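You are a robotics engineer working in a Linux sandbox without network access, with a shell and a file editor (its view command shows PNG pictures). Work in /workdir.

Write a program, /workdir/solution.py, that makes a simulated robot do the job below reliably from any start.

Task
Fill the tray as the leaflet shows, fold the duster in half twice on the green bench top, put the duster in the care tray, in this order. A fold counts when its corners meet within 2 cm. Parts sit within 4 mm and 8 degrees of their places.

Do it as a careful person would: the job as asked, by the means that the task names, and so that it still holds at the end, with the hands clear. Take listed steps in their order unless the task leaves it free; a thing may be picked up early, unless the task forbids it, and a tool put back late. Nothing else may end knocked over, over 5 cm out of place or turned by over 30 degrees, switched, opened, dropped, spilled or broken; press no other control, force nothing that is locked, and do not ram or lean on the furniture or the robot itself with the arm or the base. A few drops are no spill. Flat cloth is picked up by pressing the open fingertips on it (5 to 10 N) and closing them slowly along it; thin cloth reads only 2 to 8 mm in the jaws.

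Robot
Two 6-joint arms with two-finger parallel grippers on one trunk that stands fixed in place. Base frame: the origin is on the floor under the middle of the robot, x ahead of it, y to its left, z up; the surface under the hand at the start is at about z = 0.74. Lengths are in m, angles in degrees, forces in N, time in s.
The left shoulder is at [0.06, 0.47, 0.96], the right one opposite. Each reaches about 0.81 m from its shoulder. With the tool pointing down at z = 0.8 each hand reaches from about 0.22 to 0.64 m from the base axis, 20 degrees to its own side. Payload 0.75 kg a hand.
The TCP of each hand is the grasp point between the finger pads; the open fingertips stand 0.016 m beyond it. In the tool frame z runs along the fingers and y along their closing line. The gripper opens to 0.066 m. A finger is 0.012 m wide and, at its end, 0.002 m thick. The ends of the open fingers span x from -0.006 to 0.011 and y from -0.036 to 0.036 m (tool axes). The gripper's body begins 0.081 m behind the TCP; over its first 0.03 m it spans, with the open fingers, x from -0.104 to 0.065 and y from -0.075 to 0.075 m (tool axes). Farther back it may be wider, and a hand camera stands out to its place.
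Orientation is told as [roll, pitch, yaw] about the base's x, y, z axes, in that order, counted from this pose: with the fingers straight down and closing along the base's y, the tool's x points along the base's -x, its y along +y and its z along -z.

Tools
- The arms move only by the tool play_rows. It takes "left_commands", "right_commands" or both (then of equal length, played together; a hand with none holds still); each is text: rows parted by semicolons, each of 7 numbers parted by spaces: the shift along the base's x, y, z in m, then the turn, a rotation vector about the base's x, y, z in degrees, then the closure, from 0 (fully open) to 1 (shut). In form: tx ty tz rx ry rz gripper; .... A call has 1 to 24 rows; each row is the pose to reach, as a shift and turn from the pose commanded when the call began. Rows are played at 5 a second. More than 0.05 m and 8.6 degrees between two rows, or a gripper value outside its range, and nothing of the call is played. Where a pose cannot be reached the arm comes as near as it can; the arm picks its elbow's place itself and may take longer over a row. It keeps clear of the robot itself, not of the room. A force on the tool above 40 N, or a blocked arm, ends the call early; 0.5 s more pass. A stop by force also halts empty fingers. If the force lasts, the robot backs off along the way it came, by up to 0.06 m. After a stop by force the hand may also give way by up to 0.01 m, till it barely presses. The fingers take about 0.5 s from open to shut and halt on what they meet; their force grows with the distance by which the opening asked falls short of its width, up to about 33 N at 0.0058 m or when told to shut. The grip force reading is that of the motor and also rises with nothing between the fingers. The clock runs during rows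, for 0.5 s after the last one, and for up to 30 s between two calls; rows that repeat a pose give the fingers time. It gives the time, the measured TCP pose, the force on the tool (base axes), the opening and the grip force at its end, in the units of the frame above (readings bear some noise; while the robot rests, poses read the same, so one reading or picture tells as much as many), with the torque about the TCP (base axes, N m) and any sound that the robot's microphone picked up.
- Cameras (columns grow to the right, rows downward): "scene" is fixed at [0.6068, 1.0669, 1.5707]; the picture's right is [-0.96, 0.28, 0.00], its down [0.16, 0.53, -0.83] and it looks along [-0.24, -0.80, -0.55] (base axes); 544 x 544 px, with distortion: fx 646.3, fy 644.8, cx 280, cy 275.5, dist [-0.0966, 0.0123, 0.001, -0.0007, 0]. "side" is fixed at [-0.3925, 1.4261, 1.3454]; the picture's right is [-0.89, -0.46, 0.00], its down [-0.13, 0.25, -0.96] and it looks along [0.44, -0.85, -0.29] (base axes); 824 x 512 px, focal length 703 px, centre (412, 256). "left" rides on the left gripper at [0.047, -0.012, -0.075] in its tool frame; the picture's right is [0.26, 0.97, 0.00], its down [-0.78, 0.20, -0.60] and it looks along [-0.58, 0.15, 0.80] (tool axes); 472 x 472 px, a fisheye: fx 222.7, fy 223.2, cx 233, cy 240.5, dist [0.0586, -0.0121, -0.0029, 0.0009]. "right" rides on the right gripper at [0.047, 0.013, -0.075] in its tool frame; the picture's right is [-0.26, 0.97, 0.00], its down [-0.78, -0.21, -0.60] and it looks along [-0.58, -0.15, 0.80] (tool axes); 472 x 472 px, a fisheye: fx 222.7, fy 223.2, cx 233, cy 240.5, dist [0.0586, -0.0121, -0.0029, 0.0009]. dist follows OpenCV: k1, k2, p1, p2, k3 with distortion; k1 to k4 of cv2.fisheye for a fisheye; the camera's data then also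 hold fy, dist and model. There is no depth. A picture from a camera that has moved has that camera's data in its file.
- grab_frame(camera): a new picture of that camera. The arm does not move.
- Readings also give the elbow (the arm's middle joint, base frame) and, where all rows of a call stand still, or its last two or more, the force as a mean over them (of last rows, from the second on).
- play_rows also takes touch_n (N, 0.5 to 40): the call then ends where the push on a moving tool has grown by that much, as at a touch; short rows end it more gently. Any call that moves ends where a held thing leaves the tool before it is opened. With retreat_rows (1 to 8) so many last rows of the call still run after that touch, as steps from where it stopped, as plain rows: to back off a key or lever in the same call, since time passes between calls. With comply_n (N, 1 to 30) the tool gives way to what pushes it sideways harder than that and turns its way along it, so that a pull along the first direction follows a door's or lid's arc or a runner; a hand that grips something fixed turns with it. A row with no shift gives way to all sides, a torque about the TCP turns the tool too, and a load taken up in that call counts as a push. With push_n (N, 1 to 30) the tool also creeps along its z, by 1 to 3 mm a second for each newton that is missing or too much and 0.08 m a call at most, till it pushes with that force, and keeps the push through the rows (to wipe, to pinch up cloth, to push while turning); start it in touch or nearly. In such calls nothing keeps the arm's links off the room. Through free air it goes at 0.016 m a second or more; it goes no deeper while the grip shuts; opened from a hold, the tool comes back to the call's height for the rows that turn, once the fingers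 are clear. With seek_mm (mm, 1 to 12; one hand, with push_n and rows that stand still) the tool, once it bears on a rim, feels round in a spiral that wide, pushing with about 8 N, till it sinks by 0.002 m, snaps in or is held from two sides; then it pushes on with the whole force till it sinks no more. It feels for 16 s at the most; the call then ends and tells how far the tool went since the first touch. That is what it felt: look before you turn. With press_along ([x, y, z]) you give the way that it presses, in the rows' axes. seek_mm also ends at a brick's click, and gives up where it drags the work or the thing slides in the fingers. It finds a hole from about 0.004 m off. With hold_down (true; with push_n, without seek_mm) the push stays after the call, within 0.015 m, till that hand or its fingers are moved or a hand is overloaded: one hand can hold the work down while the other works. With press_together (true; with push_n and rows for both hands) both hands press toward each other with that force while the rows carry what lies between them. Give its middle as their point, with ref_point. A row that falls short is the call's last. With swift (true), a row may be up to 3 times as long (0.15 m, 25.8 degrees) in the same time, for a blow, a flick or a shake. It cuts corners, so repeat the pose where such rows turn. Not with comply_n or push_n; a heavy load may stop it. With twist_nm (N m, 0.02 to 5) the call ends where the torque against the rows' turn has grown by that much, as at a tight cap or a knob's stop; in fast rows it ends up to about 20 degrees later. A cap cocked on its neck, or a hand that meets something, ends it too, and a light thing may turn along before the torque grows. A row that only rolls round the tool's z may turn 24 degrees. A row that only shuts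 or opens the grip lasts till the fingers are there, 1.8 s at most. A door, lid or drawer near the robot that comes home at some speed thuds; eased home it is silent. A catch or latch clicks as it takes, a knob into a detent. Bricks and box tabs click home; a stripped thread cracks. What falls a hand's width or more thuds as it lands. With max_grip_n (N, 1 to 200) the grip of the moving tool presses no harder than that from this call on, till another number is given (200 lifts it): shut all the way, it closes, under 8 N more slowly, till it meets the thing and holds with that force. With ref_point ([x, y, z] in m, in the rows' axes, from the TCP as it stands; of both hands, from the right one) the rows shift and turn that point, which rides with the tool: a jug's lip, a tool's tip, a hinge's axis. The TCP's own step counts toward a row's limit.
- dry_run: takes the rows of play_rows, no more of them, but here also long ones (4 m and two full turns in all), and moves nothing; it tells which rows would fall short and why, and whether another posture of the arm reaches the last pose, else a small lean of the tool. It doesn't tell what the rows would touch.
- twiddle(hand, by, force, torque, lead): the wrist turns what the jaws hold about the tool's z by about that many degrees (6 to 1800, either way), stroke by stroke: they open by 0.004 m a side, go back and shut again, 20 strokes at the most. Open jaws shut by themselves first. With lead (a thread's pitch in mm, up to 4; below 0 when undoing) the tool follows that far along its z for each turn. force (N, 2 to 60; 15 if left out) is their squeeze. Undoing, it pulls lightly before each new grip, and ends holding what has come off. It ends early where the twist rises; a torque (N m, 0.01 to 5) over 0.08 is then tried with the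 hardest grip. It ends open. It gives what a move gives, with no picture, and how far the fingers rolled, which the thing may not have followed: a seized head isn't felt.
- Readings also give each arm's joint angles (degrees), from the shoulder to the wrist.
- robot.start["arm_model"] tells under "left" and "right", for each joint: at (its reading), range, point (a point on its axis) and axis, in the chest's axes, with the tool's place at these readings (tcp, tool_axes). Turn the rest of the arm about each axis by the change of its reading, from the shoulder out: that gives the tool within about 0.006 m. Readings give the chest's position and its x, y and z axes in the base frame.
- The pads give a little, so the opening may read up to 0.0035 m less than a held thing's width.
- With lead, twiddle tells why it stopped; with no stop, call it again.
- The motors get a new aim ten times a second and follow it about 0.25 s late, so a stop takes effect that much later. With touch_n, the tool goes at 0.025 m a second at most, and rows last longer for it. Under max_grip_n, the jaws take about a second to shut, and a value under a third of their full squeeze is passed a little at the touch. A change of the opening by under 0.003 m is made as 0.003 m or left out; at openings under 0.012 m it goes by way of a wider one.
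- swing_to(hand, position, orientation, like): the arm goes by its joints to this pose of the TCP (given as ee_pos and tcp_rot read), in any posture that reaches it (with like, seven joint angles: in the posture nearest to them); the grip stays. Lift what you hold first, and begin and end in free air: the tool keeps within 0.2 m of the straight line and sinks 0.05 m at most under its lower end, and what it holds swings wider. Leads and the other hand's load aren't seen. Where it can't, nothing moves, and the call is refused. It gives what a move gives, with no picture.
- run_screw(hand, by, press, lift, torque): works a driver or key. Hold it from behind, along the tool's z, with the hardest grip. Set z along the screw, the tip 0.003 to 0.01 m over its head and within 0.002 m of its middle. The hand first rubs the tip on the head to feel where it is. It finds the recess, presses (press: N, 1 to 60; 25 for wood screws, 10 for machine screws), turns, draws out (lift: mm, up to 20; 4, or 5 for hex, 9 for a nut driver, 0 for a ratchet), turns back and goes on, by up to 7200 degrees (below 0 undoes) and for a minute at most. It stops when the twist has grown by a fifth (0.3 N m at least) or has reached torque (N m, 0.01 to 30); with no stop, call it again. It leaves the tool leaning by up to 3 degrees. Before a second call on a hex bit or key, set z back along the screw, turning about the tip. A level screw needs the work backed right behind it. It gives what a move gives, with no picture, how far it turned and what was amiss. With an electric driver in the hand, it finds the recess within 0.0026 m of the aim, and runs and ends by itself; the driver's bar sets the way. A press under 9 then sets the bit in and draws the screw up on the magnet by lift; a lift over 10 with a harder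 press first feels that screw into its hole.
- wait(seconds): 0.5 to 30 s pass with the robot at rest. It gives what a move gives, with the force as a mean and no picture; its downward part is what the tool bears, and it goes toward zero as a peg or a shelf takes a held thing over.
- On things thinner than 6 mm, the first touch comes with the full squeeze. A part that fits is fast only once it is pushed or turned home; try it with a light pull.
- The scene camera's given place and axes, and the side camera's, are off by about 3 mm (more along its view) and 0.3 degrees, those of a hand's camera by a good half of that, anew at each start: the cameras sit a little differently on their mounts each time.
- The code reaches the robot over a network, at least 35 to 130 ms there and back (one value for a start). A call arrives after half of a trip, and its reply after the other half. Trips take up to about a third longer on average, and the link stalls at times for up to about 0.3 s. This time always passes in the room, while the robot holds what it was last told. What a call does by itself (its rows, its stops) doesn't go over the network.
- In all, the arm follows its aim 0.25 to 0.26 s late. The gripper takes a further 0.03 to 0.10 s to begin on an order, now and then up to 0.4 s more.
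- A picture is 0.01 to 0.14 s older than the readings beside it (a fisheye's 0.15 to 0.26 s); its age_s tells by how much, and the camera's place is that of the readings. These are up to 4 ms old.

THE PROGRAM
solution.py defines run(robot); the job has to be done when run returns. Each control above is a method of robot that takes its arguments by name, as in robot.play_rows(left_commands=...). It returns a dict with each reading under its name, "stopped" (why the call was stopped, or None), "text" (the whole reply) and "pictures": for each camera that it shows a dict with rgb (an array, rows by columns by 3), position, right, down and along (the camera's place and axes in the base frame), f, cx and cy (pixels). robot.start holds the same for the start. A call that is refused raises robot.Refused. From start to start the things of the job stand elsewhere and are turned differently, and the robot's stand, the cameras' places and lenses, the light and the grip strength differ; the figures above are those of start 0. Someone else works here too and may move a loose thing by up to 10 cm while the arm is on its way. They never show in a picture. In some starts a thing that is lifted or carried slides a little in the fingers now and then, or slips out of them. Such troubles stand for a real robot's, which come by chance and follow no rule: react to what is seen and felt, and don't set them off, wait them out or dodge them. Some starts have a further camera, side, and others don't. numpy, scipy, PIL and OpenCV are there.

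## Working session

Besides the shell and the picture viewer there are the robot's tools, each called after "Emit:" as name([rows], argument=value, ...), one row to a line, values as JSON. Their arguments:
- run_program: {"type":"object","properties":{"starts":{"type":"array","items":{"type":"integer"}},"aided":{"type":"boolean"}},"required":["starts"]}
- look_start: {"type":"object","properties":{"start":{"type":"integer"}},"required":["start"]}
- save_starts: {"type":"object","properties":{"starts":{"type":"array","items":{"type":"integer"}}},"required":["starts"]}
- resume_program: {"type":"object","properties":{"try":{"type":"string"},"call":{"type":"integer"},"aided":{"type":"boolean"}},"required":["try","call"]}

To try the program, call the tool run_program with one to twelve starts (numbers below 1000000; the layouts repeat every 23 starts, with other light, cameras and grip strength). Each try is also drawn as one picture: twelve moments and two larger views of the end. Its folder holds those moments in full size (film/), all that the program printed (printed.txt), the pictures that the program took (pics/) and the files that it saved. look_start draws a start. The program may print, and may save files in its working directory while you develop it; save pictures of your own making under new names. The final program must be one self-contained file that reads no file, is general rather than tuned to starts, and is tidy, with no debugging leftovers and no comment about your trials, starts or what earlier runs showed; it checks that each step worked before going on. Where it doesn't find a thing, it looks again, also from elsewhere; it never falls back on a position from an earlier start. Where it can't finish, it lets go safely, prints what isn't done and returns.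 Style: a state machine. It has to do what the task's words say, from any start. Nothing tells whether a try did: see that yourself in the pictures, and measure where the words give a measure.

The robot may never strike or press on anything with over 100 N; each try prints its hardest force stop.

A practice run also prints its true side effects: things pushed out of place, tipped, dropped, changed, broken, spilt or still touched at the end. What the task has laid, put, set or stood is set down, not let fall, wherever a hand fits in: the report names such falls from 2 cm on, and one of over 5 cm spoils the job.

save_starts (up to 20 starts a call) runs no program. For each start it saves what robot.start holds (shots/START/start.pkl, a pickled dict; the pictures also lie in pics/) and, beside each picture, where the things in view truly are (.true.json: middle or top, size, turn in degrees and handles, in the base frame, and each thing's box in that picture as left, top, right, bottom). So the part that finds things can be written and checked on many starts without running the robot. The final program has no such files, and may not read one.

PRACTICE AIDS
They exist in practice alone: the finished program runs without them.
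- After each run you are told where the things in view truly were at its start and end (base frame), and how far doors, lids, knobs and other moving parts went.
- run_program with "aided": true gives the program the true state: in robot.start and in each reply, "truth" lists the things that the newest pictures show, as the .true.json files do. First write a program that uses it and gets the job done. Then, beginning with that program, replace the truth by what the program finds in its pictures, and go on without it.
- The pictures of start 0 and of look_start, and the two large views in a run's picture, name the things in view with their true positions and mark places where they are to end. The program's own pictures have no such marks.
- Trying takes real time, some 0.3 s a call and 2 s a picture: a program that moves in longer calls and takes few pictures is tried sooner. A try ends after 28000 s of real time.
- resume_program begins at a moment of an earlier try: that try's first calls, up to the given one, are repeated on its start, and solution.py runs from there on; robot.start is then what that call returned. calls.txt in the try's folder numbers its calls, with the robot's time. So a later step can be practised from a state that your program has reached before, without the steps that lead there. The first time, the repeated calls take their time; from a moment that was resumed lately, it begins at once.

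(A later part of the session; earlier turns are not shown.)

```bash
cd /workdir; wc -l src/*.py; cat src/s9_main.py; cat src/s4_parts.py
```

```text
   219 src/s1_core.py
   216 src/s1b_shapes.py
   469 src/s2_body.py
   195 src/s3_site.py
   131 src/s3b_outline.py
   422 src/s4_parts.py
   147 src/s4b_handling.py
   360 src/s5_cloth.py
    45 src/s9_main.py
  2204 total


# ---------------------------------------------------------------- the state machine

class Job:
    """Each state is a method of its name that does one step, checks it, and gives the next state."""

    SETBACKS = 12                 # the most that may happen without any headway
    PATIENCE = 3000               # seconds on the robot's clock

    def __init__(self, robot):
        self.body = Body(robot)
        self.site = Site(self.body)
        self.filling, self.folding = Filling(self.body, self.site), Folding(self.body, self.site)
        self.handlers = {state: getattr(worker, state.name.lower()) for state in State for worker in (self.filling, self.folding)
                         if hasattr(worker, state.name.lower())}

    def run(self):
        state, setbacks = State.SURVEY, 0
        while state is not State.DONE and setbacks < self.SETBACKS and self.body.clock < self.PATIENCE:
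            try:
                last, state = state, self.handlers[state]()
                setbacks *= last not in (State.CHECK, State.HANG, State.FOLD)
            except (Setback, ValueError, LookupError, cv2.error) as setback:
                print(f"{state.name.lower()}: {str(setback)[:100]}")
                setbacks += 1
                state = State.REGROUP if hasattr(self.filling, state.name.lower()) else State.RECOVER
        self.finish(state is State.DONE)

    def finish(self, done):
        """Lets go of what is held, takes the hands clear, and tells how far the job got."""
        body, site = self.body, self.site
        steps = [] if done else [self.filling.leave] if site.steps else [self.folding.recover]
        for step in steps + [lambda arm=arm: body.park(arm) for arm in body.arms]:
            try:
                step()
            except Setback as setback:
                print(f"finish: {str(setback)[:100]}")
        undone = [f"the {TRAY.POCKETS[step][0].name} is not in its pocket" for step in site.steps]
        undone += ["the duster is not folded twice"] * (self.folding.folds < 2) + ["the duster is not in the tray"] * (not site.stowed)
        print("Done." if done else "Not done: " + ("; ".join(undone) or "the last checks did not pass") + ".")


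def run(robot):
    Job(robot).run()


# ---------------------------------------------------------------- the states

class State(Enum):
    SURVEY = auto()
    CHOOSE = auto()
    SEARCH = auto()
    RETRIEVE = auto()
    PICK = auto()
    RELAY = auto()
    INSERT = auto()
    CHECK = auto()
    INSPECT = auto()
    REGROUP = auto()
    SPREAD = auto()
    DRAG = auto()
    HANG = auto()
    SMOOTH = auto()
    SLIDE = auto()
    FOLD = auto()
    PEEL = auto()
    REVIEW = auto()
    STOW = auto()
    CONFIRM = auto()
    UNPACK = auto()
    RECOVER = auto()
    DONE = auto()


class Filling:
    """Puts the parts into their pockets. Only the right hand reaches the tray, so the left one hands parts on by the bench."""

    # Where each hand looks from: x, y, height, yaw and lean.
    VIEWS = {"left": [(0.33, 0.42, 0.21, -15, 0), (0.52, 0.44, 0.21, 25, 10), (0.50, 0.24, 0.23, -45, 10),
                      (0.32, 0.25, 0.18, 15, -5), (0.33, 0.08, 0.21, -60, 0), (0.44, 0.03, 0.23, -20, 20)],
             "right": [(0.42, 0.0, 0.23, 25, 15), (0.33, -0.14, 0.19, 55, 0), (0.45, -0.27, 0.25, 0, 0), (0.38, -0.5, 0.25, -25, 0)]}

    def __init__(self, body, site):
        self.body, self.site = body, site
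        self.arm, self.mark, self.grasp = body.left, None, None
        self.fallen = None        # the frame of a part that is to be retrieved
        self.direct = False       # whether the planned grasp suits the pocket
        self.spurned = []         # spots (x, y, radius) where the held part could not be put down
        self.searches = self.tries = 0

    @property
    def part(self):
        return TRAY.POCKETS[self.site.steps[0]][0]

    @property
    def missing(self):
        """Whether fewer parts of the next kind are known to stand on the bench than the leaflet asks for."""
        return sum(mark.shape is self.part for mark in self.site.parts) < self.site.wanted.count(self.part)

    def tour(self, arm, shift=(0, 0), turned=0):
        self.body.park(self.body.other(arm))
        for x, y, height, yaw, lean in self.VIEWS[arm.side]:
            self.body.move({arm: [raised(arm.pose, 0.145), (tool(at(np.add((x, y), shift), height), yaw + turned, lean), FULL_OPEN)]}, rest=1)
            yield

    def survey(self):
        """Finds the things, and with them how the hands truly stand."""
        body, site = self.body, self.site
        for arm in body.arms:
            for _ in self.tour(arm):
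                if not arm.camera_shift.any():
                    shift = body.picture(arm).camera_shift()
                    arm.camera_shift = arm.camera_shift if shift is None else shift
                site.look(arm, hunt=arm is body.right and not site.tray and arm.pos[1] < -0.2)
        if not site.tray:
            raise Setback("the tray was not found")
        for x, height, yaw in ((0.08, 0.15, 30), (-0.03, 0.2, -20)):
            body.travel(body.right, tool(apply(site.tray.frame, [x, 0, height]), yaw, 5))
            site.look(body.right, hunt=True)
        return State.CHOOSE

    def opening(self, part):
        return min(FULL_OPEN, 2 * part.radius + 0.026)

    @staticmethod
    def room(hand, opening, obstacles):
        """How far the open gripper keeps from the obstacles, up to an ample distance."""
        near = obstacles[np.linalg.norm(obstacles[:, :2] - hand[:2, 3], axis=1) < 0.2]
        points = apply(hand, Fingers(opening).bulk())[:, None]
        aside = np.linalg.norm(points[..., :2] - near[:, :2], axis=2) - near[:, 2]
        return np.maximum(aside, points[..., 2] - BENCH_Z - near[:, 3]).min(initial=0.025)

    def grasps(self, arm, pos, leans, obstacles):
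        """The grasps of the part that stands at pos, as far as in reach, best first: the room round the fingers, and the pose."""
        rated = []
        for rank, lean in enumerate(leans):
            for side in range(-75, 76, 15):
                yaw = arm.azimuth(pos) + side
                hand = tool(pos + UP * self.part.grip + 0.003 * along(yaw), yaw, lean)
                if arm.reaches(hand) and arm.reaches(shifted(hand, UP * 0.1)):
                    room = self.room(hand, self.opening(self.part), obstacles)
                    rated.append((room - 0.00006 * abs(side) - 0.003 * rank, room, hand))
        return [r[1:] for r in sorted(rated, key=lambda r: -r[0])]

    def pocket_lean(self):
        """The least lean with which the right hand reaches the pocket."""
        seat = self.site.tray.frame @ TRAY.seat(self.site.steps[0])
        hand = lambda lean: seat @ tool(UP * (self.part.grip + 0.05), 0, lean)
        return next((lean for lean in range(0, 35, 5) if self.body.right.reaches(hand(lean))), 35)

    def choose(self):
        """Picks the next part of the leaflet, a hand and a grasp."""
        body, site = self.body, self.site
        if not site.steps:
            return State.CONFIRM if site.stowed else State.INSPECT
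        if self.missing:
            return State.SEARCH
        self.mark = mark = max((m for m in site.parts if m.shape is self.part), key=lambda m: (min(m.quality, 0.5), -m.pos[1]))
        leans = (15, 25, 35, 45, 0, 55)
        options = [(min(room, 0.012) + bonus, arm, hand, bonus > 0)
                   for arm, choice, bonus in ((body.right, [self.pocket_lean()], 0.005), (body.left, leans, 0), (body.right, leans, -0.002))
                   for room, hand in self.grasps(arm, mark.pos, choice, site.obstacles(mark))]
        for _, self.arm, self.grasp, self.direct in sorted(options, key=lambda o: -o[0])[:25]:
            body.park(body.other(self.arm))
            if body.can_reach(self.arm, self.grasp):
                return State.PICK
        raise Setback(f"the {self.part.name} is out of reach")

    def views(self, sign):
        """Pictures of the bench and the tray, first by the hand that worked last."""
        body, site = self.body, self.site
        yield site.look(self.arm)[0]
        for arm in (self.arm, body.other(self.arm)):
            if arm is body.right:
                body.park(body.left)
                yield site.view_tray(0.04, 20 * sign)
                yield site.view_tray(-0.06, -20 * sign)
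            for _ in self.tour(arm, (0.02 * sign, 0.04 * sign), 20 * sign):
                yield site.look(arm)[0]

    def search(self):
        """Looks for a missing part, each time from other places; it may have fallen over or into the tray."""
        self.searches += 1
        seat = self.site.tray.frame @ TRAY.seat(self.site.steps[0])
        for picture in self.views((-1) ** self.searches):
            if not self.missing:
                return State.CHOOSE
            self.fallen = self.site.find_fallen(picture, self.part)
            if self.fallen is not None:
                seated = dist(self.fallen[:2, 3], seat[:2, 3]) < 0.006 and tilt(self.fallen) < 45
                return State.CHECK if seated and self.searches % 2 else State.RETRIEVE
        raise Setback(f"the {self.part.name} was not found")

    def fallen_grasps(self, frame):
        """The grasps of a fallen part, best first: hand, pose, the width between the jaws, and whether it can be stood up from there.

        To stand it up, the fingers slant toward its foot; otherwise it is first taken to a better place."""
        part, obstacles, options = self.part, self.site.obstacles(seated=True), []
        top, breadth = heading(frame[:3, 2]), 2 * part.radius
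        holds = [(top + spin, lean, breadth, part.grip - 0.008) for spin in (0, 180) for lean in (0, 15, 30)]
        holds += [(top + spin, lean, part.height, part.height / 2) for spin in (90, -90) for lean in (0, 15) if part.height < FULL_OPEN - 0.01]
        holds += [(top, -35, breadth, part.grip - 0.006)] * bool(self.site.from_tray(frame[None, :2, 3])[0] > 0)
        for arm in self.body.arms:
            if tilt(frame) < 45:
                options += [(room, arm, hand, breadth, True) for room, hand in self.grasps(arm, frame[:3, 3], (15, 25, 35, 45), obstacles)[:3]]
                continue
            for yaw, lean, width, height in holds:
                hand = tool(apply(frame, UP * height) + 0.003 * along(yaw), yaw, lean)
                hand = hand @ pose(-UP * max(0.0, TIP + (0.002 - part.radius) / np.cos(np.radians(lean))))
                if abs(wrap(yaw - arm.azimuth(hand[:3, 3]))) < (150 if lean < 0 else 100) and arm.reaches(hand) and arm.reaches(shifted(hand, UP * 0.08)):
                    room = self.room(hand, min(FULL_OPEN, width + 0.022), obstacles)
                    merit = 0.02 * (lean < 0 and room > 0.006) - 0.004 * (width != breadth) - 0.00005 * abs(lean)
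                    options.append((min(room, 0.012) + merit, arm, hand, width, lean < 0))
        return [option[1:] for option in sorted(options, key=lambda option: -option[0])]

    def retrieve(self):
        """Picks up a fallen part."""
        body, site, part = self.body, self.site, self.part
        for _ in range(4):
            planned = self.fallen
            for self.arm, grasp, width, stands in self.fallen_grasps(planned):
                body.park(body.other(self.arm))
                above = tool(grasp[:3, 3] + UP * 0.15, self.arm.azimuth(grasp[:3, 3]), 10)
                body.travel(self.arm, above)
                if body.can_reach(self.arm, grasp):
                    break
            else:
                raise Setback(f"the {part.name} is out of reach")
            body.travel(self.arm, raised(grasp, 0.1), level=0.1)
            self.fallen = site.find_fallen(site.look(self.arm)[0], part)
            if self.fallen is None:
                return State.CHOOSE
            miss = offset(planned, self.fallen)
            if dist(miss[:3], 0) < 0.012 and dist(miss[3:], 0) < 15:
                grasp = self.fallen @ inverse(planned) @ grasp
                body.go({self.arm: [(shifted(grasp, UP * 0.06), min(FULL_OPEN, width + 0.022))]}, step=0.02)
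                self.seize(grasp, self.fallen, width, 0.02 + part.radius + (part.height - part.grip) * (tilt(planned) < 45))
                site.load.lying, self.direct = not stands, False
                self.carry([shifted(site.load.pose, UP * 0.05)], step=0.015)
                return State.RELAY
        raise Setback(f"the {part.name} does not keep still")

    def still_there(self, planned):
        """Looks whether the chosen part stands where the grasp was planned."""
        seen = [m for m in self.site.look(self.arm)[1] if m.shape is self.part and dist(m.pos, planned) < 0.012]
        if seen:
            self.mark = seen[0]
        return bool(seen)

    def pick(self):
        body, site, arm, part = self.body, self.site, self.arm, self.part
        planned, back = self.mark.pos, along(heading(self.grasp[:3, 1]) + 90)
        body.travel(arm, shifted(self.grasp, UP * (part.height - part.grip + 0.08) + 0.01 * back))
        seen = self.still_there(planned)
        if seen or self.mark in site.parts:
            above = shifted(self.grasp, self.mark.pos - planned + UP * (part.height - part.grip + TIP + 0.012))
            body.go({arm: [(above, self.opening(part))]}, step=0.02, rest=1)
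            seen = self.still_there(planned)
        if not seen:
            site.parts = [m for m in site.parts if m is not self.mark]
            body.go({arm: [raised(arm.pose, 0.17)]}, rest=1)
            site.look(arm)
            return State.CHOOSE
        grasp = shifted(self.grasp, self.mark.pos - planned)
        site.parts.remove(self.mark)
        self.seize(grasp, pose(self.mark.pos), 2 * part.radius, part.height - part.grip + TIP + 0.005)
        self.carry([shifted(site.load.pose, UP * 0.035)], step=0.015)
        site.look(arm)
        return State.INSERT if self.direct else State.RELAY

    def seize(self, grasp, frame, width, clearance):
        """Comes down gently on the part in this frame, from so far above the grasp, and shuts the fingers on it."""
        body, arm, part = self.body, self.arm, self.part
        body.come_down(arm, shifted(grasp, UP * clearance), within=0.002, tries=3)
        if not body.move({arm: [shifted(grasp, UP * 0.008)]}, step=0.005, touch_n=6):
            body.move({arm: [shifted(grasp, UP * 0.001)]}, step=0.004, touch_n=6)
        if tilt(frame) > 45 and arm.pos[2] > grasp[2, 3] + 0.001:
            body.move({arm: [shifted(grasp, -UP * 0.002)]}, step=0.003, touch_n=6)
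        if dist(arm.pos, grasp[:3, 3]) > 0.007:
            raise Setback(f"the fingers met something at the {part.name}")
        body.grip({arm: 0}, rest=3)
        if tilt(frame) < 45:
            frame = pose(frame[:3, 3], turn(UP * (heading(grasp[:3, 1]) - 90)))
        frame = inverse(arm.pose) @ frame
        frame[1, 3] *= width == part.height
        self.site.load = Load(arm, part, frame, width)
        if abs(arm.width - width + 0.001) > 0.005:
            raise Setback(f"the fingers missed the {part.name}")

    def carry(self, frames, **options):
        """Takes the held part through these poses."""
        load = self.site.load
        self.body.go({load.arm: [load.hand_for(frame) for frame in frames]}, rest=1, **options)
        if not load.gripped:
            raise Setback(f"the {load.part.name} slipped out of the fingers")

    def carry_over(self, frames):
        """Carries the part to these poses in turn, just clear of all that stands in the way."""
        load, obstacles = self.site.load, self.site.obstacles()
        frames = [load.pose if tilt(load.pose) > 45 else pose(load.pose[:3, 3], turn(UP * heading(load.pose[:3, 0])))] + frames
        aside = np.min([from_line(obstacles[:, :2], a[:2, 3], b[:2, 3]) for a, b in zip(frames, frames[1:])], axis=0) - obstacles[:, 2]
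        reach = load.part.radius + 0.025 + 0.6 * np.maximum(obstacles[:, 3] - 0.03, 0)
        level = obstacles[aside < reach, 3].max(initial=0.005) + 0.03
        self.carry([raised(frame, level) for frame in frames], step=0.03)

    def resting(self, spot):
        """The held part's pose on the bench at a spot. One that cannot be stood up yet lies across the arm's way."""
        load = self.site.load
        outward = load.arm.azimuth(spot)
        if not load.lying:
            return pose(spot, turn(UP * outward))
        frames = [pose(spot + UP * load.part.radius, turn(UP * (outward + side)) @ LYING) @ pose(-UP * load.part.height / 2) for side in (90, -90)]
        return max(frames, key=lambda frame: frame[:3, 2] @ load.pose[:3, 2] - 3 * load.hand_for(frame)[:3, 0] @ along(outward))

    def free_spot(self):
        """A pose for the held part on the bare bench, where its hand can leave it and it can be taken on.

        A spot that needs a straight wrist is the last choice, since the arm is clumsy there."""
        site, load, right = self.site, self.site.load, self.body.right
        x, y = site.CELLS.T
        spots, obstacles = site.CELLS[site.bare & (x > 0.275) & (x < 0.5) & (y > -0.35) & (y < 0.2)], site.obstacles(seated=True)
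        taken = np.vstack([obstacles[:, :3], np.c_[site.CELLS, 0 * x][~site.bare & (x < 0.6) & (np.abs(y + 0.07) < 0.36)], *self.spurned])
        room = (np.linalg.norm(spots[:, None] - taken[:, :2], axis=2) - taken[:, 2]).min(axis=1) - load.part.radius
        score = np.minimum(room, 0.06) - 0.05 * np.linalg.norm(spots - load.pose[:2, 3], axis=1)
        lean, straight = self.pocket_lean(), None
        for spot in map(at, spots[[i for i in np.argsort(-score) if room[i] > 0.01]]):
            frame = self.resting(spot)
            hand, onward = load.hand_for(frame), tool(spot + UP * (load.part.grip + 0.1), right.azimuth(spot), lean)
            if load.arm.reaches(load.hand_for(raised(frame, 0.11))) and load.arm.stretch(hand) > 0.25:
                suits = any(option[3] for option in self.fallen_grasps(frame)[:1]) if load.lying else right.stretch(onward) < right.LONGEST - 0.012
                if suits and self.room(hand, load.opening, obstacles) > 0.003:
                    if all(abs(load.arm.as_read(raised(hand, h), load.arm.joints)[1][4]) > 12 for h in (0, 0.1)):
                        return frame
                    straight = frame if straight is None else straight
        if straight is not None:
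            return straight
        raise Setback("there is no free spot on the bench")

    def relay(self):
        """Puts the held part down where it can be taken on."""
        site, load = self.site, self.site.load
        for _ in range(3):
            spot = self.free_spot()
            self.spurned = self.spurned[-3:] + [[*spot[:2, 3], 0.01]]
            self.carry_over([spot])
            site.look(load.arm)
            if from_line(site.obstacles()[:, :2], spot[:2, 3], spot[:2, 3]).min() > load.part.radius + 0.02:
                break
        self.set_down(spot)
        self.spurned = []
        site.look(load.arm)
        return State.CHOOSE

    def set_down(self, spot):
        body, site, load = self.body, self.site, self.site.load
        self.carry([shifted(spot, UP * 0.03), shifted(spot, UP * 0.012)], step=0.015)
        for _ in range(3):
            body.move({load.arm: [load.hand_for(shifted(spot, -UP * 0.008))]}, step=0.004, touch_n=4)
            if load.pose[2, 3] < spot[2, 3] + 0.004:
                break
        self.let_go(load.opening)

    def let_go(self, width):
        body, load = self.body, self.site.load
        body.grip({load.arm: width}, rest=2)
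        self.site.load = None
        rise = load.part.height - load.part.grip + TIP + 0.03
        body.shift({load.arm: [UP * h for h in np.linspace(0, rise, 7)[1:]]})
        body.go({load.arm: [(raised(load.arm.pose, 0.145), FULL_OPEN)]}, rest=1)

    def seat(self):
        """Looks for the tray, from higher up if need be, and gives the pose of the part in its pocket."""
        site = self.site
        site.look(self.body.right)
        if site.tray_seen is not None:
            return site.tray_seen @ TRAY.seat(site.steps[0])
        for back in (0.08, 0.16):
            self.carry([raised(site.load.pose, 0.12), pose(apply(site.tray.frame, [0.11 - back, 0, 0.18]))])
            site.look(self.body.right, hunt=True)
            if site.tray_seen is not None:
                return None
        raise Setback("the tray is not in sight")

    def insert(self):
        body, site, load = self.body, self.site, self.site.load
        arm = load.arm
        hover = shifted(site.tray.frame @ TRAY.seat(site.steps[0]), UP * 0.05)
        if dist(load.pose[:2, 3], hover[:2, 3]) > 0.02:
            self.carry_over([shifted(hover, -0.09 * site.tray.frame[:3, 0])])
        self.carry([hover], step=0.02)
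        for attempt in range(4):
            seat = self.seat()
            if seat is None or dist(seat[:2, 3], load.pose[:2, 3]) > 0.02:
                return State.INSERT
            if attempt and dist(apply(inverse(seat), load.pose[:3, 3])[:2], 0) < 0.0007 + 0.0002 * attempt:
                break
            body.come_down(arm, load.hand_for(seat @ pose(UP * (TRAY.DEPTH + 0.004))))
        site.tray_touched = True
        rest = lambda: apply(inverse(seat), load.pose[:3, 3])[2]
        body.shift({arm: [-seat[:3, 2] * depth for depth in np.arange(0.004, rest() + 0.009, 0.004)]}, touch_n=5)
        self.tries += 1
        if rest() > 0.0075 and load.gripped and self.tries % 3 == 0:
            body.grip({arm: 0}, rest=3, push_n=8, seek_mm=3)
        if rest() > 0.0075 or not load.gripped:
            body.shift({arm: [UP * 0.015, UP * 0.03, UP * 0.04]})
            raise Setback(f"the {load.part.name} did not go into its pocket")
        self.tries = 0
        self.let_go(min(FULL_OPEN, 2 * load.part.radius + 0.0105))
        return State.CHECK

    def is_seated(self, picture, step):
        seat = self.site.tray_seen @ TRAY.seat(step)
        fit = picture.fit(Sunk(TRAY.POCKETS[step][0]), seat, [0.002, 0.002, 0.004, 3, 3, 0.01], (5, 3, 2), picture.clear)
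        miss = inverse(seat) @ fit.frame
        return fit.good(0.5, 15) and dist(miss[:3, 3], 0) < 0.004 and tilt(miss) < 6

    def unseated(self, steps):
        """Looks into the pockets of these steps; gives those in which no part stands."""
        site, arm, left = self.site, self.body.right, list(steps)
        self.body.park(self.body.left)
        for step in steps:
            x, y = TRAY.POCKETS[step][1]
            for back, aside, yaw in ((0.035, 0, 0), (0.06, -0.03, 25), (0.02, 0.03, -25)):
                if step in left:
                    self.body.travel(arm, site.tray.frame @ tool([x - back, y + aside, 0.135], yaw, 10), level=0.13)
                    picture, _ = site.look(arm, hunt=True)
                    left = [other for other in left if site.tray_seen is None or not self.is_seated(picture, other)]
        return left

    def check(self):
        """Looks whether the part stands in its pocket."""
        step, self.arm = self.site.steps.pop(0), self.body.right
        if self.unseated([step]):
            self.site.steps.insert(0, step)
            raise Setback(f"the {self.part.name} does not stand in its pocket")
        return State.CHOOSE

    def inspect(self):
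        """Looks whether all parts still stand in their pockets."""
        site, self.arm = self.site, self.body.right
        site.steps = self.unseated(site.filled)
        if site.steps:
            raise Setback(f"the {self.part.name} no longer stands in its pocket")
        return State.DONE if site.stowed else State.SPREAD

    def regroup(self):
        """After a setback: goes on with a part that is still held, or clears the hands and looks again."""
        body, site, load = self.body, self.site, self.site.load
        if load and load.gripped and abs(load.arm.width - load.width) < 0.006:
            body.move({load.arm: [load.hand_for(raised(load.pose, 0.055))]}, step=0.02)
            return State.INSERT if self.direct else State.RELAY
        site.load = None
        if load and load.gripped:
            body.grip({load.arm: FULL_OPEN}, rest=2)
        for arm in body.arms:
            body.unwind(arm)
        site.look(self.arm)
        return State.CHOOSE if site.tray else State.SURVEY

    def leave(self):
        """Puts down a part that is still held."""
        load = self.site.load
        if load and load.gripped:
            spot = self.free_spot()
            self.carry_over([spot])
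            self.set_down(spot)
```

```bash
cd /workdir; cat src/s5_cloth.py
```

```text
class Folding:
    """Spreads the duster, folds it and puts it into the tray.

    Limp cloth is laid flat by drawing it up over the bench's front edge; spreading and both folds make use of that."""

    # The fingertips' ways for laying the hanging duster down: x from the front edge, and height.
    # They differ by whether it was nearly flat, and by whether it is to lie beyond the hands.
    LAYS = {(False, False): [(-0.03, 0.33), (-0.03, 0.215), (0.08, 0.195), (0.2, 0.09), (0.27, 0.03), (0.305, 0.008)],
            (False, True): [(0.34, 0.32), (0.345, 0.29), (0.29, 0.25), (0.2, 0.175), (0.11, 0.085), (0.055, 0.03), (0.028, 0.008)],
            (True, False): [(-0.03, 0.33), (-0.03, 0.17), (0.07, 0.16), (0.18, 0.08), (0.245, 0.025), (0.275, 0.008)],
            (True, True): [(0.34, 0.32), (0.345, 0.265), (0.24, 0.195), (0.16, 0.12), (0.09, 0.04), (0.06, 0.008)]}
    FOLDS = [((0.014, 0.014), (15, 15), 0.008), ((0.022, 0.016), (24, 37), 0.003)]   # each hand's inset and lean; the fingers' pace
    GAPE = 0.019                  # the most by which the corners may seem to be apart

    def __init__(self, body, site):
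        self.body, self.site, self.hands = body, site, Handling(body)
        self.left, self.right = body.arms
        self.outline = self.spot = None
        self.edges = []           # sightings of the bench's front edge
        self.plan = None          # what the next state is to work on
        self.held = []            # where the hands let go of the duster after the last hang
        self.smoothed = self.hangs = self.reviews = 0
        self.flats = 0            # how often it has lain nearly square since the last fold; small flaws then pass
        self.folds = 0
        self.facing = 0.0         # the heading of the last crease's side
        self.random = np.random.default_rng(0)

    @property
    def front(self):
        """The x of the bench's front edge."""
        return float(np.median(self.edges))

    @property
    def place(self):
        """The middle of the spot where the duster is spread."""
        tray = apply(self.site.tray.frame, np.array([[1, 1, 0], [-1, 1, 0]]) * np.r_[TRAY.HALF, 0])
        return at((self.front + 0.03 + SIDE / 2, max(0.0, tray[:, 1].max() + SIDE / 2 + 0.05)))

    @property
    def nearly_flat(self):
        return self.outline.area > 0.6 * SIDE ** 2

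    def both(self):
        return zip(self.body.arms, (1, -1))

    @staticmethod
    def leaning(arm, pos, yaw, least=0):
        """The fingertips at pos, leaning away from the shoulder as far as the reach asks."""
        poses = [over(pos, yaw, lean, arm.azimuth(pos)) for lean in range(least, 81, 2)]
        return next((hand for hand in poses if arm.stretch(hand) < arm.LONGEST - 0.005), poses[-1])

    @staticmethod
    def level(arm, pos, closing, least=0):
        """A pose with both fingertips on the bench at pos and the closing line near a heading; None if out of reach."""
        azimuth = arm.azimuth(pos)
        side = wrap(closing - 90 - azimuth, 180)
        for share in (1, 0.8, 0.6, 0.4, 0.2, 0):
            for lean in range(least, int(25 + 20 * (1 - share * abs(side) / 90)), 2):
                hand = over(pos, azimuth + share * side, lean)
                x, y, _ = apply(hand, [0, 0, -0.2])
                if arm.reaches(hand) and arm.reaches(shifted(hand, UP * 0.06)) and (x > 0.19 or abs(y) > 0.3):
                    return hand
        return None

    def find_front(self):
        """Has both hands look down on the bench's front edge."""
        for x, yaw in ((0.3, 10), (0.35, 40), (0.27, -20), (0.4, 0)):
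            self.body.go({arm: [raised(arm.pose, 0.15), (tool(at((x, 0.17 * side), 0.2), -yaw * side), FULL_OPEN)] for arm, side in self.both()}, rest=2)
            self.edges += [x for arm in self.body.arms for x in [self.body.picture(arm).find_bench_edge()] if x is not None]
            if len(self.edges) > 1:
                return
        raise Setback("the bench's edge was not found")

    def look(self):
        """Looks the duster over from above with both hands, till its whole outline is known."""
        body, pictures, spot = self.body, [], self.spot
        if spot is None:
            seen = self.site.CELLS[self.site.yellow]
            spot = np.median(seen, axis=0) if len(seen) else (0.45, 0.1)
        for attempt, yaw in enumerate((80, 50, 85, 20, 80)):
            middle = at((np.clip(spot[0], 0.32, 0.52), np.clip(spot[1], -0.3, 0.3)), 0.26)
            body.go({arm: [raised(arm.pose, 0.12), (self.leaning(arm, middle + [0, 0.12 * side, 0], -yaw * side, 16), FULL_OPEN)]
                     for arm, side in self.both()}, rest=2)
            pictures += [body.picture(arm) for arm in body.arms]
            self.outline = outline = Outline(pictures)
            if not outline.found:
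                spot = (0.42, 0.25 * (-1) ** attempt)
            elif len(outline.unseen):
                spot = (outline.middle + outline.unseen.mean(axis=0)) / 2
            else:
                break
        if not outline.found:
            raise Setback("the duster was not found on the bench")
        self.spot = outline.middle
        return outline

    def spread(self):
        """Looks how the duster lies and chooses the next step to get it flat."""
        if not self.edges:
            self.find_front()
        self.folds = 0
        outline = self.look()
        askew = wrap(heading(outline.corners[1] - outline.corners[0]), 90)
        if outline.area > 0.9 * SIDE ** 2 and outline.stray < 0.02 and abs(askew) < 25 and dist(outline.middle, self.place) < 0.07:
            flaws = [0.281 - outline.sides.min(), outline.stray - 0.012, np.ptp(outline.diagonals) - 0.006, 0.402 - outline.diagonals.min()]
            self.flats += 1
            if max(flaws) < min(self.flats - 1, 7) * 0.001:
                return State.FOLD
            if outline.sides.min() > (0.255, 0.274, 0.278, 1)[self.smoothed]:
                return State.SMOOTH
        self.smoothed, self.hangs = 0, self.hangs + 1
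        tips = [tip for tip in outline.tips() if tip.pos[0] > self.front - 0.005]
        return (self.hangs < 7 and self.choose_pair(tips)) or self.choose_tip(tips)

    def choose_pair(self, tips):
        """Plans to hang the duster by the two tips that are most likely neighbouring corners, and not by the same two again."""
        chance = {tip: (tip.odds + 0.08) * self.random.uniform(0.7, 1) for tip in tips}
        again = {tip: any(dist(tip.pos, spot) < 0.08 for spot in self.held) for tip in tips}
        flat, across = self.nearly_flat, 0.5 if self.outline.area < 0.4 * SIDE ** 2 else 0
        pairs = [(chance[a] * chance[b] * np.interp(dist(a.pos, b.pos) / SIDE, [0.45, 0.85, 1.05, 1.15], [0, 1, 1, across])
                  * (0.03 if again[a] and again[b] else 1), a, b) for a in tips for b in tips if 20 < heading(a.pos - b.pos) < 160]
        for worth, a, b in sorted(pairs, key=lambda pair: -pair[0]):
            for lean in (0, 12, 24) if worth > (0.002 if flat else 0.015) else ():
                pinches = {self.left: self.corner_pinch(self.left, a, b, lean), self.right: self.corner_pinch(self.right, b, a, lean)}
                if all(pinches.values()) and not clash(*(hand for hand, _ in pinches.values())):
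                    whole = self.outline.bow(a, b) < 0.015 and 0.9 < dist(a.pos, b.pos) / SIDE < 1.05
                    beyond = np.cross(self.outline.middle - b.pos, unit(a.pos - b.pos))[2] > 0.04
                    self.plan = pinches, SIDE - 0.02 if flat else SIDE - 0.075 if whole else 0.32, beyond
                    return State.HANG
        return None

    def corner_pinch(self, arm, tip, other, lean):
        """The pose for a pinch at a tip, and the turn that leaves it untwisted on the way to the other; None if out of reach.

        A crumpled duster opens best if held right at its edge. On a nearly flat one the ridge is to run toward
        the other hand: it then hangs without a hem, and flaps fall open."""
        half = np.sign(wrap(tip.inward - heading(other.pos - tip.pos))) * min(tip.angles[1] / 2, 45)
        edge, flank = tip.inward - half, tip.inward + half
        closing, across = (flank, edge) if self.nearly_flat else (edge, flank)
        spot = tip.pos + (0.029 * along(closing) + 0.0115 * along(across) if abs(half) > 32 else 0.028 * along(tip.inward))
        hand = self.level(arm, spot, closing if abs(half) > 32 else tip.inward, lean)
        return None if hand is None or spot[0] < self.front + 0.012 else (hand, wrap(-90 * np.sign(arm.shoulder[1]) - edge))

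    def choose_tip(self, tips):
        """Plans to drag the duster by one tip."""
        singles = [((tip.odds + 0.05) * self.random.uniform(0.6, 1) * (tilt(hand) - 80), arm, hand) for arm in self.body.arms for tip in tips
                   for hand in [self.level(arm, tip.pos + 0.026 * along(tip.inward), tip.inward)] if hand is not None]
        if not singles:
            raise Setback("the duster is out of reach")
        self.plan = max(singles, key=lambda single: single[0])[1:]
        return State.DRAG

    def take(self, hands, opening, push=Handling.PUSH):
        for arm in self.body.arms:
            if arm not in hands:
                self.body.park(arm)
        self.body.go({arm: [raised(arm.pose, 0.12), (shifted(hand, UP * 0.09), opening)] for arm, hand in hands.items()})
        self.hands.pinch(hands, opening, push)

    def draw_out(self, arm):
        """Lets the duster hang from one hand and lays it along the bench."""
        self.spot, self.held, self.hangs, side = self.place, [], 0, np.sign(arm.shoulder[1])
        course = [(-0.13, 0.42), (-0.13, 0.42), (-0.13, 0.38), (-0.06, 0.23), (0.05, 0.09), (0.16 + 0.04 * side, 0.02)]
        spots = [at(self.spot + [-0.03, side * y, 0], height) for y, height in course]
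        first = fingertips(arm) + UP * np.clip(BENCH_Z + 0.3 - arm.pos[2], 0, 0.2)
        self.body.move({arm: [self.leaning(arm, first, heading(arm.pose[:3, 1]) - 90)]
                        + [self.leaning(arm, spot, arm.azimuth(spot)) for spot in spots]}, step=0.03, rest=1)
        self.hands.release([arm])

    def drag(self):
        arm, hand = self.plan
        self.take({arm: hand}, 0.04, 9)
        self.draw_out(arm)
        return State.SPREAD

    def hang(self):
        """Lets the duster hang from both hands, stretches it, and lays it down on the side of the hands where it lay."""
        (pinches, most, beyond), arms = self.plan, self.body.arms
        self.held = [pinches[arm][0][:3, 3] for arm in arms]
        self.take({arm: pinches[arm][0] for arm in arms}, 0.042, 10 if self.nearly_flat else 8)
        self.spot = self.place
        across = fingertips(self.left) - fingertips(self.right)
        start, span, turned = fingertips(self.right) + across / 2, dist(across[:2], 0), wrap(90 - heading(across))
        first = {arm: arm.azimuth(arm.pos) + wrap(heading(arm.pose[:3, 1]) - 90 - arm.azimuth(arm.pos)) for arm in arms}
        last = {arm: side * np.clip(side * (first[arm] + pinches[arm][1]), -92, 15) for arm, side in self.both()}

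        def paths(course):
            for lean in (0, 12, 24, 36):
                ways = {arm: [self.leaning(arm, middle + side * span / 2 * along(90 - turned * (1 - share)), first[arm] + share * (last[arm] - first[arm]), lean)
                              for middle, share in course] for arm, side in self.both()}
                if not any(map(clash, *ways.values())):
                    break
            return ways

        span = min(span, most)
        top = at((self.front + (0.2 if beyond else 0.08), self.spot[1]), 0.33)
        self.hands.carry(paths([(start + UP * 0.12, 0)] + [(at(start, 0.26) * (1 - s) + top * s, s) for s in (0.25, 0.5, 0.75, 1)]), step=0.03)
        span = self.hands.stretch(most, 15 if self.nearly_flat and self.hangs > 4 else 7)
        self.spot = self.spot + [0, max(0, span - 0.26) / 2, 0]
        lay = paths([(at((self.front + x, self.spot[1]), height), 1) for x, height in self.LAYS[self.nearly_flat, beyond]])
        flat = {arm: self.level(arm, apply(lay[arm][-1], FINGERTIPS[:3, 3]), last[arm] + 90) for arm in arms}
        flat = {arm: lay[arm][-1] if hand is None or dist(offset(hand, lay[arm][-1])[3:], 0) > 45 else hand for arm, hand in flat.items()}
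        self.hands.carry(lay if clash(*flat.values()) else {arm: lay[arm][:-1] + [flat[arm]] for arm in arms}, step=0.025)
        self.held = [fingertips(arm) for arm in arms]
        self.hands.level(arms, 6)
        outward = {arm: np.array([-1 if beyond else 1, side, 0]) for arm, side in self.both()}
        closing = {arm: unit(arm.pose[:3, 1] * [1, 1, 0]) for arm in arms}
        self.hands.stroke(arms, 0.05, 6, {arm: 0.022 * closing[arm] * np.sign(closing[arm] @ outward[arm]) for arm in arms})
        self.hands.lift(arms, 0.06)
        return State.SPREAD

    def smooth(self):
        """Draws out a short side or the shorter diagonal, since only a true square folds with its corners together."""
        outline, self.smoothed = self.outline, self.smoothed + 1
        ends = outline.points[outline.diagonals.argmin()::2]
        lack = min(max(0.413, outline.diagonals.mean() + 0.002), outline.diagonals.max() + 0.004 * (np.ptp(outline.diagonals) < 0.006)) - outline.diagonals.min()
        if 0.29 - outline.sides.min() > max(lack, 0.008):
            ends, lack = np.roll(outline.points, -outline.sides.argmin(), axis=0)[:2], 0.29 - outline.sides.min()
        spots = [end + 0.03 * unit(outline.middle - end) for end in ends]
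        spots = min(spots, spots[::-1], key=lambda pair: max(dist(arm.shoulder, spot) for arm, spot in zip(self.body.arms, pair)))
        options = [{arm: self.leaning(arm, spot, arm.azimuth(spot), lean) for arm, spot in zip(self.body.arms, spots)} for lean in (10, 25, 40)]
        self.hands.draw_apart(next((hands for hands in options if not clash(*hands.values())), options[-1]), min(lack, 0.03))
        return State.SPREAD

    def slide(self):
        """Turns the folded duster and takes it to its place."""
        middle = self.outline.middle
        arm = self.left if middle[1] > -0.03 else self.right
        self.body.park(self.body.other(arm))
        self.spot, self.facing = self.place + [0.01, 0, 0], self.facing + self.plan
        self.hands.slide(arm, middle, self.spot, self.plan)
        return State.REVIEW

    def abreast(self, span, leans, course):
        """Paths for the hands side by side, facing each other. The course gives x from the front edge, height and most pitch."""
        def hand(arm, side, lean, x, height, most):
            spot = at((self.front + x, self.place[1] + side * span / 2), height)
            poses = [pose(spot, turn([0, pitch, 0])) @ over(np.zeros(3), -90 * side, lean) for pitch in range(most, -1, -5)]
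            return next((frame for frame in poses if arm.bends_to(frame)), poses[-1])

        return {arm: [hand(arm, side, lean, *point) for point in course] for (arm, side), lean in zip(self.both(), leans)}

    def fold(self):
        """Lifts the duster by its middle line, so that the halves hang together, and lays both the same way."""
        body, hands, arms = self.body, self.hands, self.body.arms
        insets, leans, pace = self.FOLDS[self.folds]
        sides = {arm: self.outline.side(90 * side) for arm, side in self.both()}
        body.go({arm: [over((a + b) / 2 + UP * 0.13, heading(b - a) + 90, lean - 5)] for (arm, (a, b)), lean in zip(sides.items(), leans)}, rest=2)
        close = {arm: Outline([body.picture(arm)]) for arm in arms}
        frames = [close[arm].measure(*sides[arm]) if close[arm].found else None for arm in arms]
        if any(frame is None for frame in frames):
            raise Setback("the duster no longer lies as it did")
        if self.folds:
            frames[1] = frames[0] @ pose([0, apply(inverse(frames[0]), frames[1][:3, 3])[1], 0], turn(UP * 180))
        hands.pinch({arm: over(apply(frame, [0, inset, 0]), heading(frame[:3, 1]), lean)
                     for arm, frame, inset, lean in zip(arms, frames, insets, leans)}, FULL_OPEN, pace=pace, neat=True)
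        span = dist(fingertips(self.left), fingertips(self.right))
        hands.carry({arm: [shifted(arm.pose, UP * 0.12)] for arm in arms})
        hands.carry(self.abreast(span, leans, [(0.08, 0.16, 0)]), step=0.025)
        span = hands.stretch(span if self.folds else SIDE - sum(insets) + 0.004)
        course = [(-0.03, 0.16, 10), (-0.03, 0.075, 15), (0.03, 0.07, 25), (0.09, 0.05, 35), (0.145, 0.02, 35), (0.17, 0.008, 35), (0.18, 0.003, 35)]
        hands.carry(self.abreast(span, leans, course), step=0.018)
        hands.release(arms, 0.022, np.array([1.3, 0, 0]))
        self.folds, self.facing, self.spot = self.folds + 1, 0.0, at((self.front + 0.13, self.place[1]))
        self.held = []
        self.smoothed = self.hangs = self.reviews = self.flats = 0
        return State.REVIEW

    def peel(self):
        """Takes the top layer of a badly folded duster by its open corner and shakes the folds out."""
        start, end = self.outline.side(self.facing + 180)
        corner = start if self.folds == 2 else max(start, end, key=lambda point: point[1])
        inward = heading(self.outline.middle - corner)
        self.folds, hand = 0, self.level(self.left, corner + 0.03 * along(inward), inward)
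        if hand is not None:
            self.take({self.left: hand}, 0.036, 9)
            self.draw_out(self.left)
        return State.SPREAD

    def review(self):
        """Looks whether the last fold is good, and what comes next."""
        outline, self.reviews = self.look(), self.reviews + 1
        misfit = outline.misfit(SIDE / self.folds, SIDE / 2)
        if misfit > 0.06:
            return State.SPREAD
        if self.reviews > 5 or (self.folds == 1 and misfit > (0.0145 if self.reviews == 1 else 0.022)):
            return State.PEEL
        start, end = outline.side(self.facing)
        self.facing = heading(end - start) - 90
        if self.folds == 2 and outline.gape(self.facing) > self.GAPE:
            return State.PEEL
        self.plan = np.clip(wrap((-90 if self.folds == 1 else 0) - self.facing), -105, 105)
        if abs(self.plan) > 18 or dist(outline.middle, self.place) > 0.07:
            return State.SLIDE
        return State.FOLD if self.folds == 1 else State.STOW

    def stow(self):
        """Takes the folded duster by its closed corner, which ties all layers, and draws it into the tray."""
        body, site, arm = self.body, self.site, self.right
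        body.park(self.left)
        site.view_tray()
        corner = self.outline.side(self.facing)[0]
        inward = unit(self.outline.middle - corner)
        yaw = heading(inward) - 90
        body.travel(arm, over(corner + 0.028 * inward + UP * 0.14, yaw, 10))
        close = Outline([body.picture(arm)])
        if not close.found or np.linalg.norm(close.ring - corner[:2], axis=1).min() > 0.02 or dist(close.middle, self.outline.middle) > 0.03:
            raise Setback("the duster no longer lies as it did")
        self.take({arm: over(corner + 0.028 * inward, yaw, 15)}, 0.05)
        course = [(-0.088, 0.205, 0.075), (-0.088, 0.145, 0.075), (-0.058, 0.075, 0.06), (-0.026, 0.002, 0.04), (-0.003, -0.048, 0.02), (0.007, -0.063, 0.008)]
        site.stowed = True
        self.hands.carry({arm: [over(fingertips(arm) + UP * 0.035, yaw, 15)] + [site.tray.frame @ over(spot, 35, 15) for spot in course]}, step=0.018)
        self.hands.release([arm], 0.03)
        return State.CONFIRM

    def confirm(self):
        """Looks whether the duster lies in the tray, still folded."""
        site = self.site
        self.body.park(self.left)
        self.outline = outline = Outline([site.view_tray(-0.06, yaw) for yaw in (20, -15)], TRAY.FLOOR)
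        if not outline.found or site.from_tray(outline.ring).min() > 0:
            site.stowed = False
            return State.REVIEW if self.folds else State.SPREAD
        x, y = ((outline.ring - site.tray.pos[:2]) @ site.tray.frame[:2, :2]).T
        inside = x.max() < TRAY.INSERT_FROM + 0.005 and x.min() > -TRAY.HALF[0] and np.abs(y).max() < TRAY.HALF[1]
        folded = self.folds == 2 and outline.misfit(SIDE / 2, SIDE / 2) < 0.035 and outline.gape(heading(site.tray.frame[:3, 0])) < self.GAPE + 0.006
        return State.INSPECT if inside and folded else State.UNPACK

    def unpack(self):
        """Takes a duster that came to lie badly out of the tray again."""
        arm, site, cells = self.right, self.site, self.outline.GRID[self.outline.mask > 0]
        wanted = apply(site.tray.frame, [-0.06, 0.02, 0])
        spot = cells[np.linalg.norm(cells - wanted, axis=1).argmin()]
        spot = at(spot + 0.02 * unit(self.outline.middle - spot), TRAY.FLOOR)
        self.folds = 0
        self.take({arm: self.leaning(arm, spot, arm.azimuth(spot))}, 0.04)
        self.draw_out(arm)
        site.stowed = False
        return State.SPREAD

    def recover(self):
        """After a setback: lays down what the hands have lifted, clears them, and starts from a new look."""
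        body = self.body
        holding = [arm for arm in body.arms if self.hands.holds(arm) and arm.aim_width == 0]
        if any(fingertips(arm)[2] > BENCH_Z + 0.05 or fingertips(arm)[0] < self.front + 0.02 for arm in holding):
            ahead = max(0.0, self.front + 0.1 - min(fingertips(arm)[0] for arm in body.arms))
            body.move({arm: [raised(arm.pose, 0.16), shifted(raised(arm.pose, 0.16), [ahead, 0, 0])] for arm in body.arms}, step=0.03)
            body.grip({body.other(holding[0]): FULL_OPEN}, rest=2)
            body.park(body.other(holding[0]))
            self.folds = 0
            self.draw_out(holding[0])
        elif holding:
            body.shift({arm: [UP * (BENCH_Z + 0.012 - fingertips(arm)[2])] * 2 for arm in holding})
        body.grip({arm: FULL_OPEN for arm in body.arms}, rest=2)
        body.move({arm: [raised(arm.pose, 0.15)] for arm in body.arms}, step=0.025)
        for arm in body.arms:
            body.unwind(arm)
        return State.CONFIRM if self.site.stowed else State.REVIEW if self.folds else State.SPREAD
```

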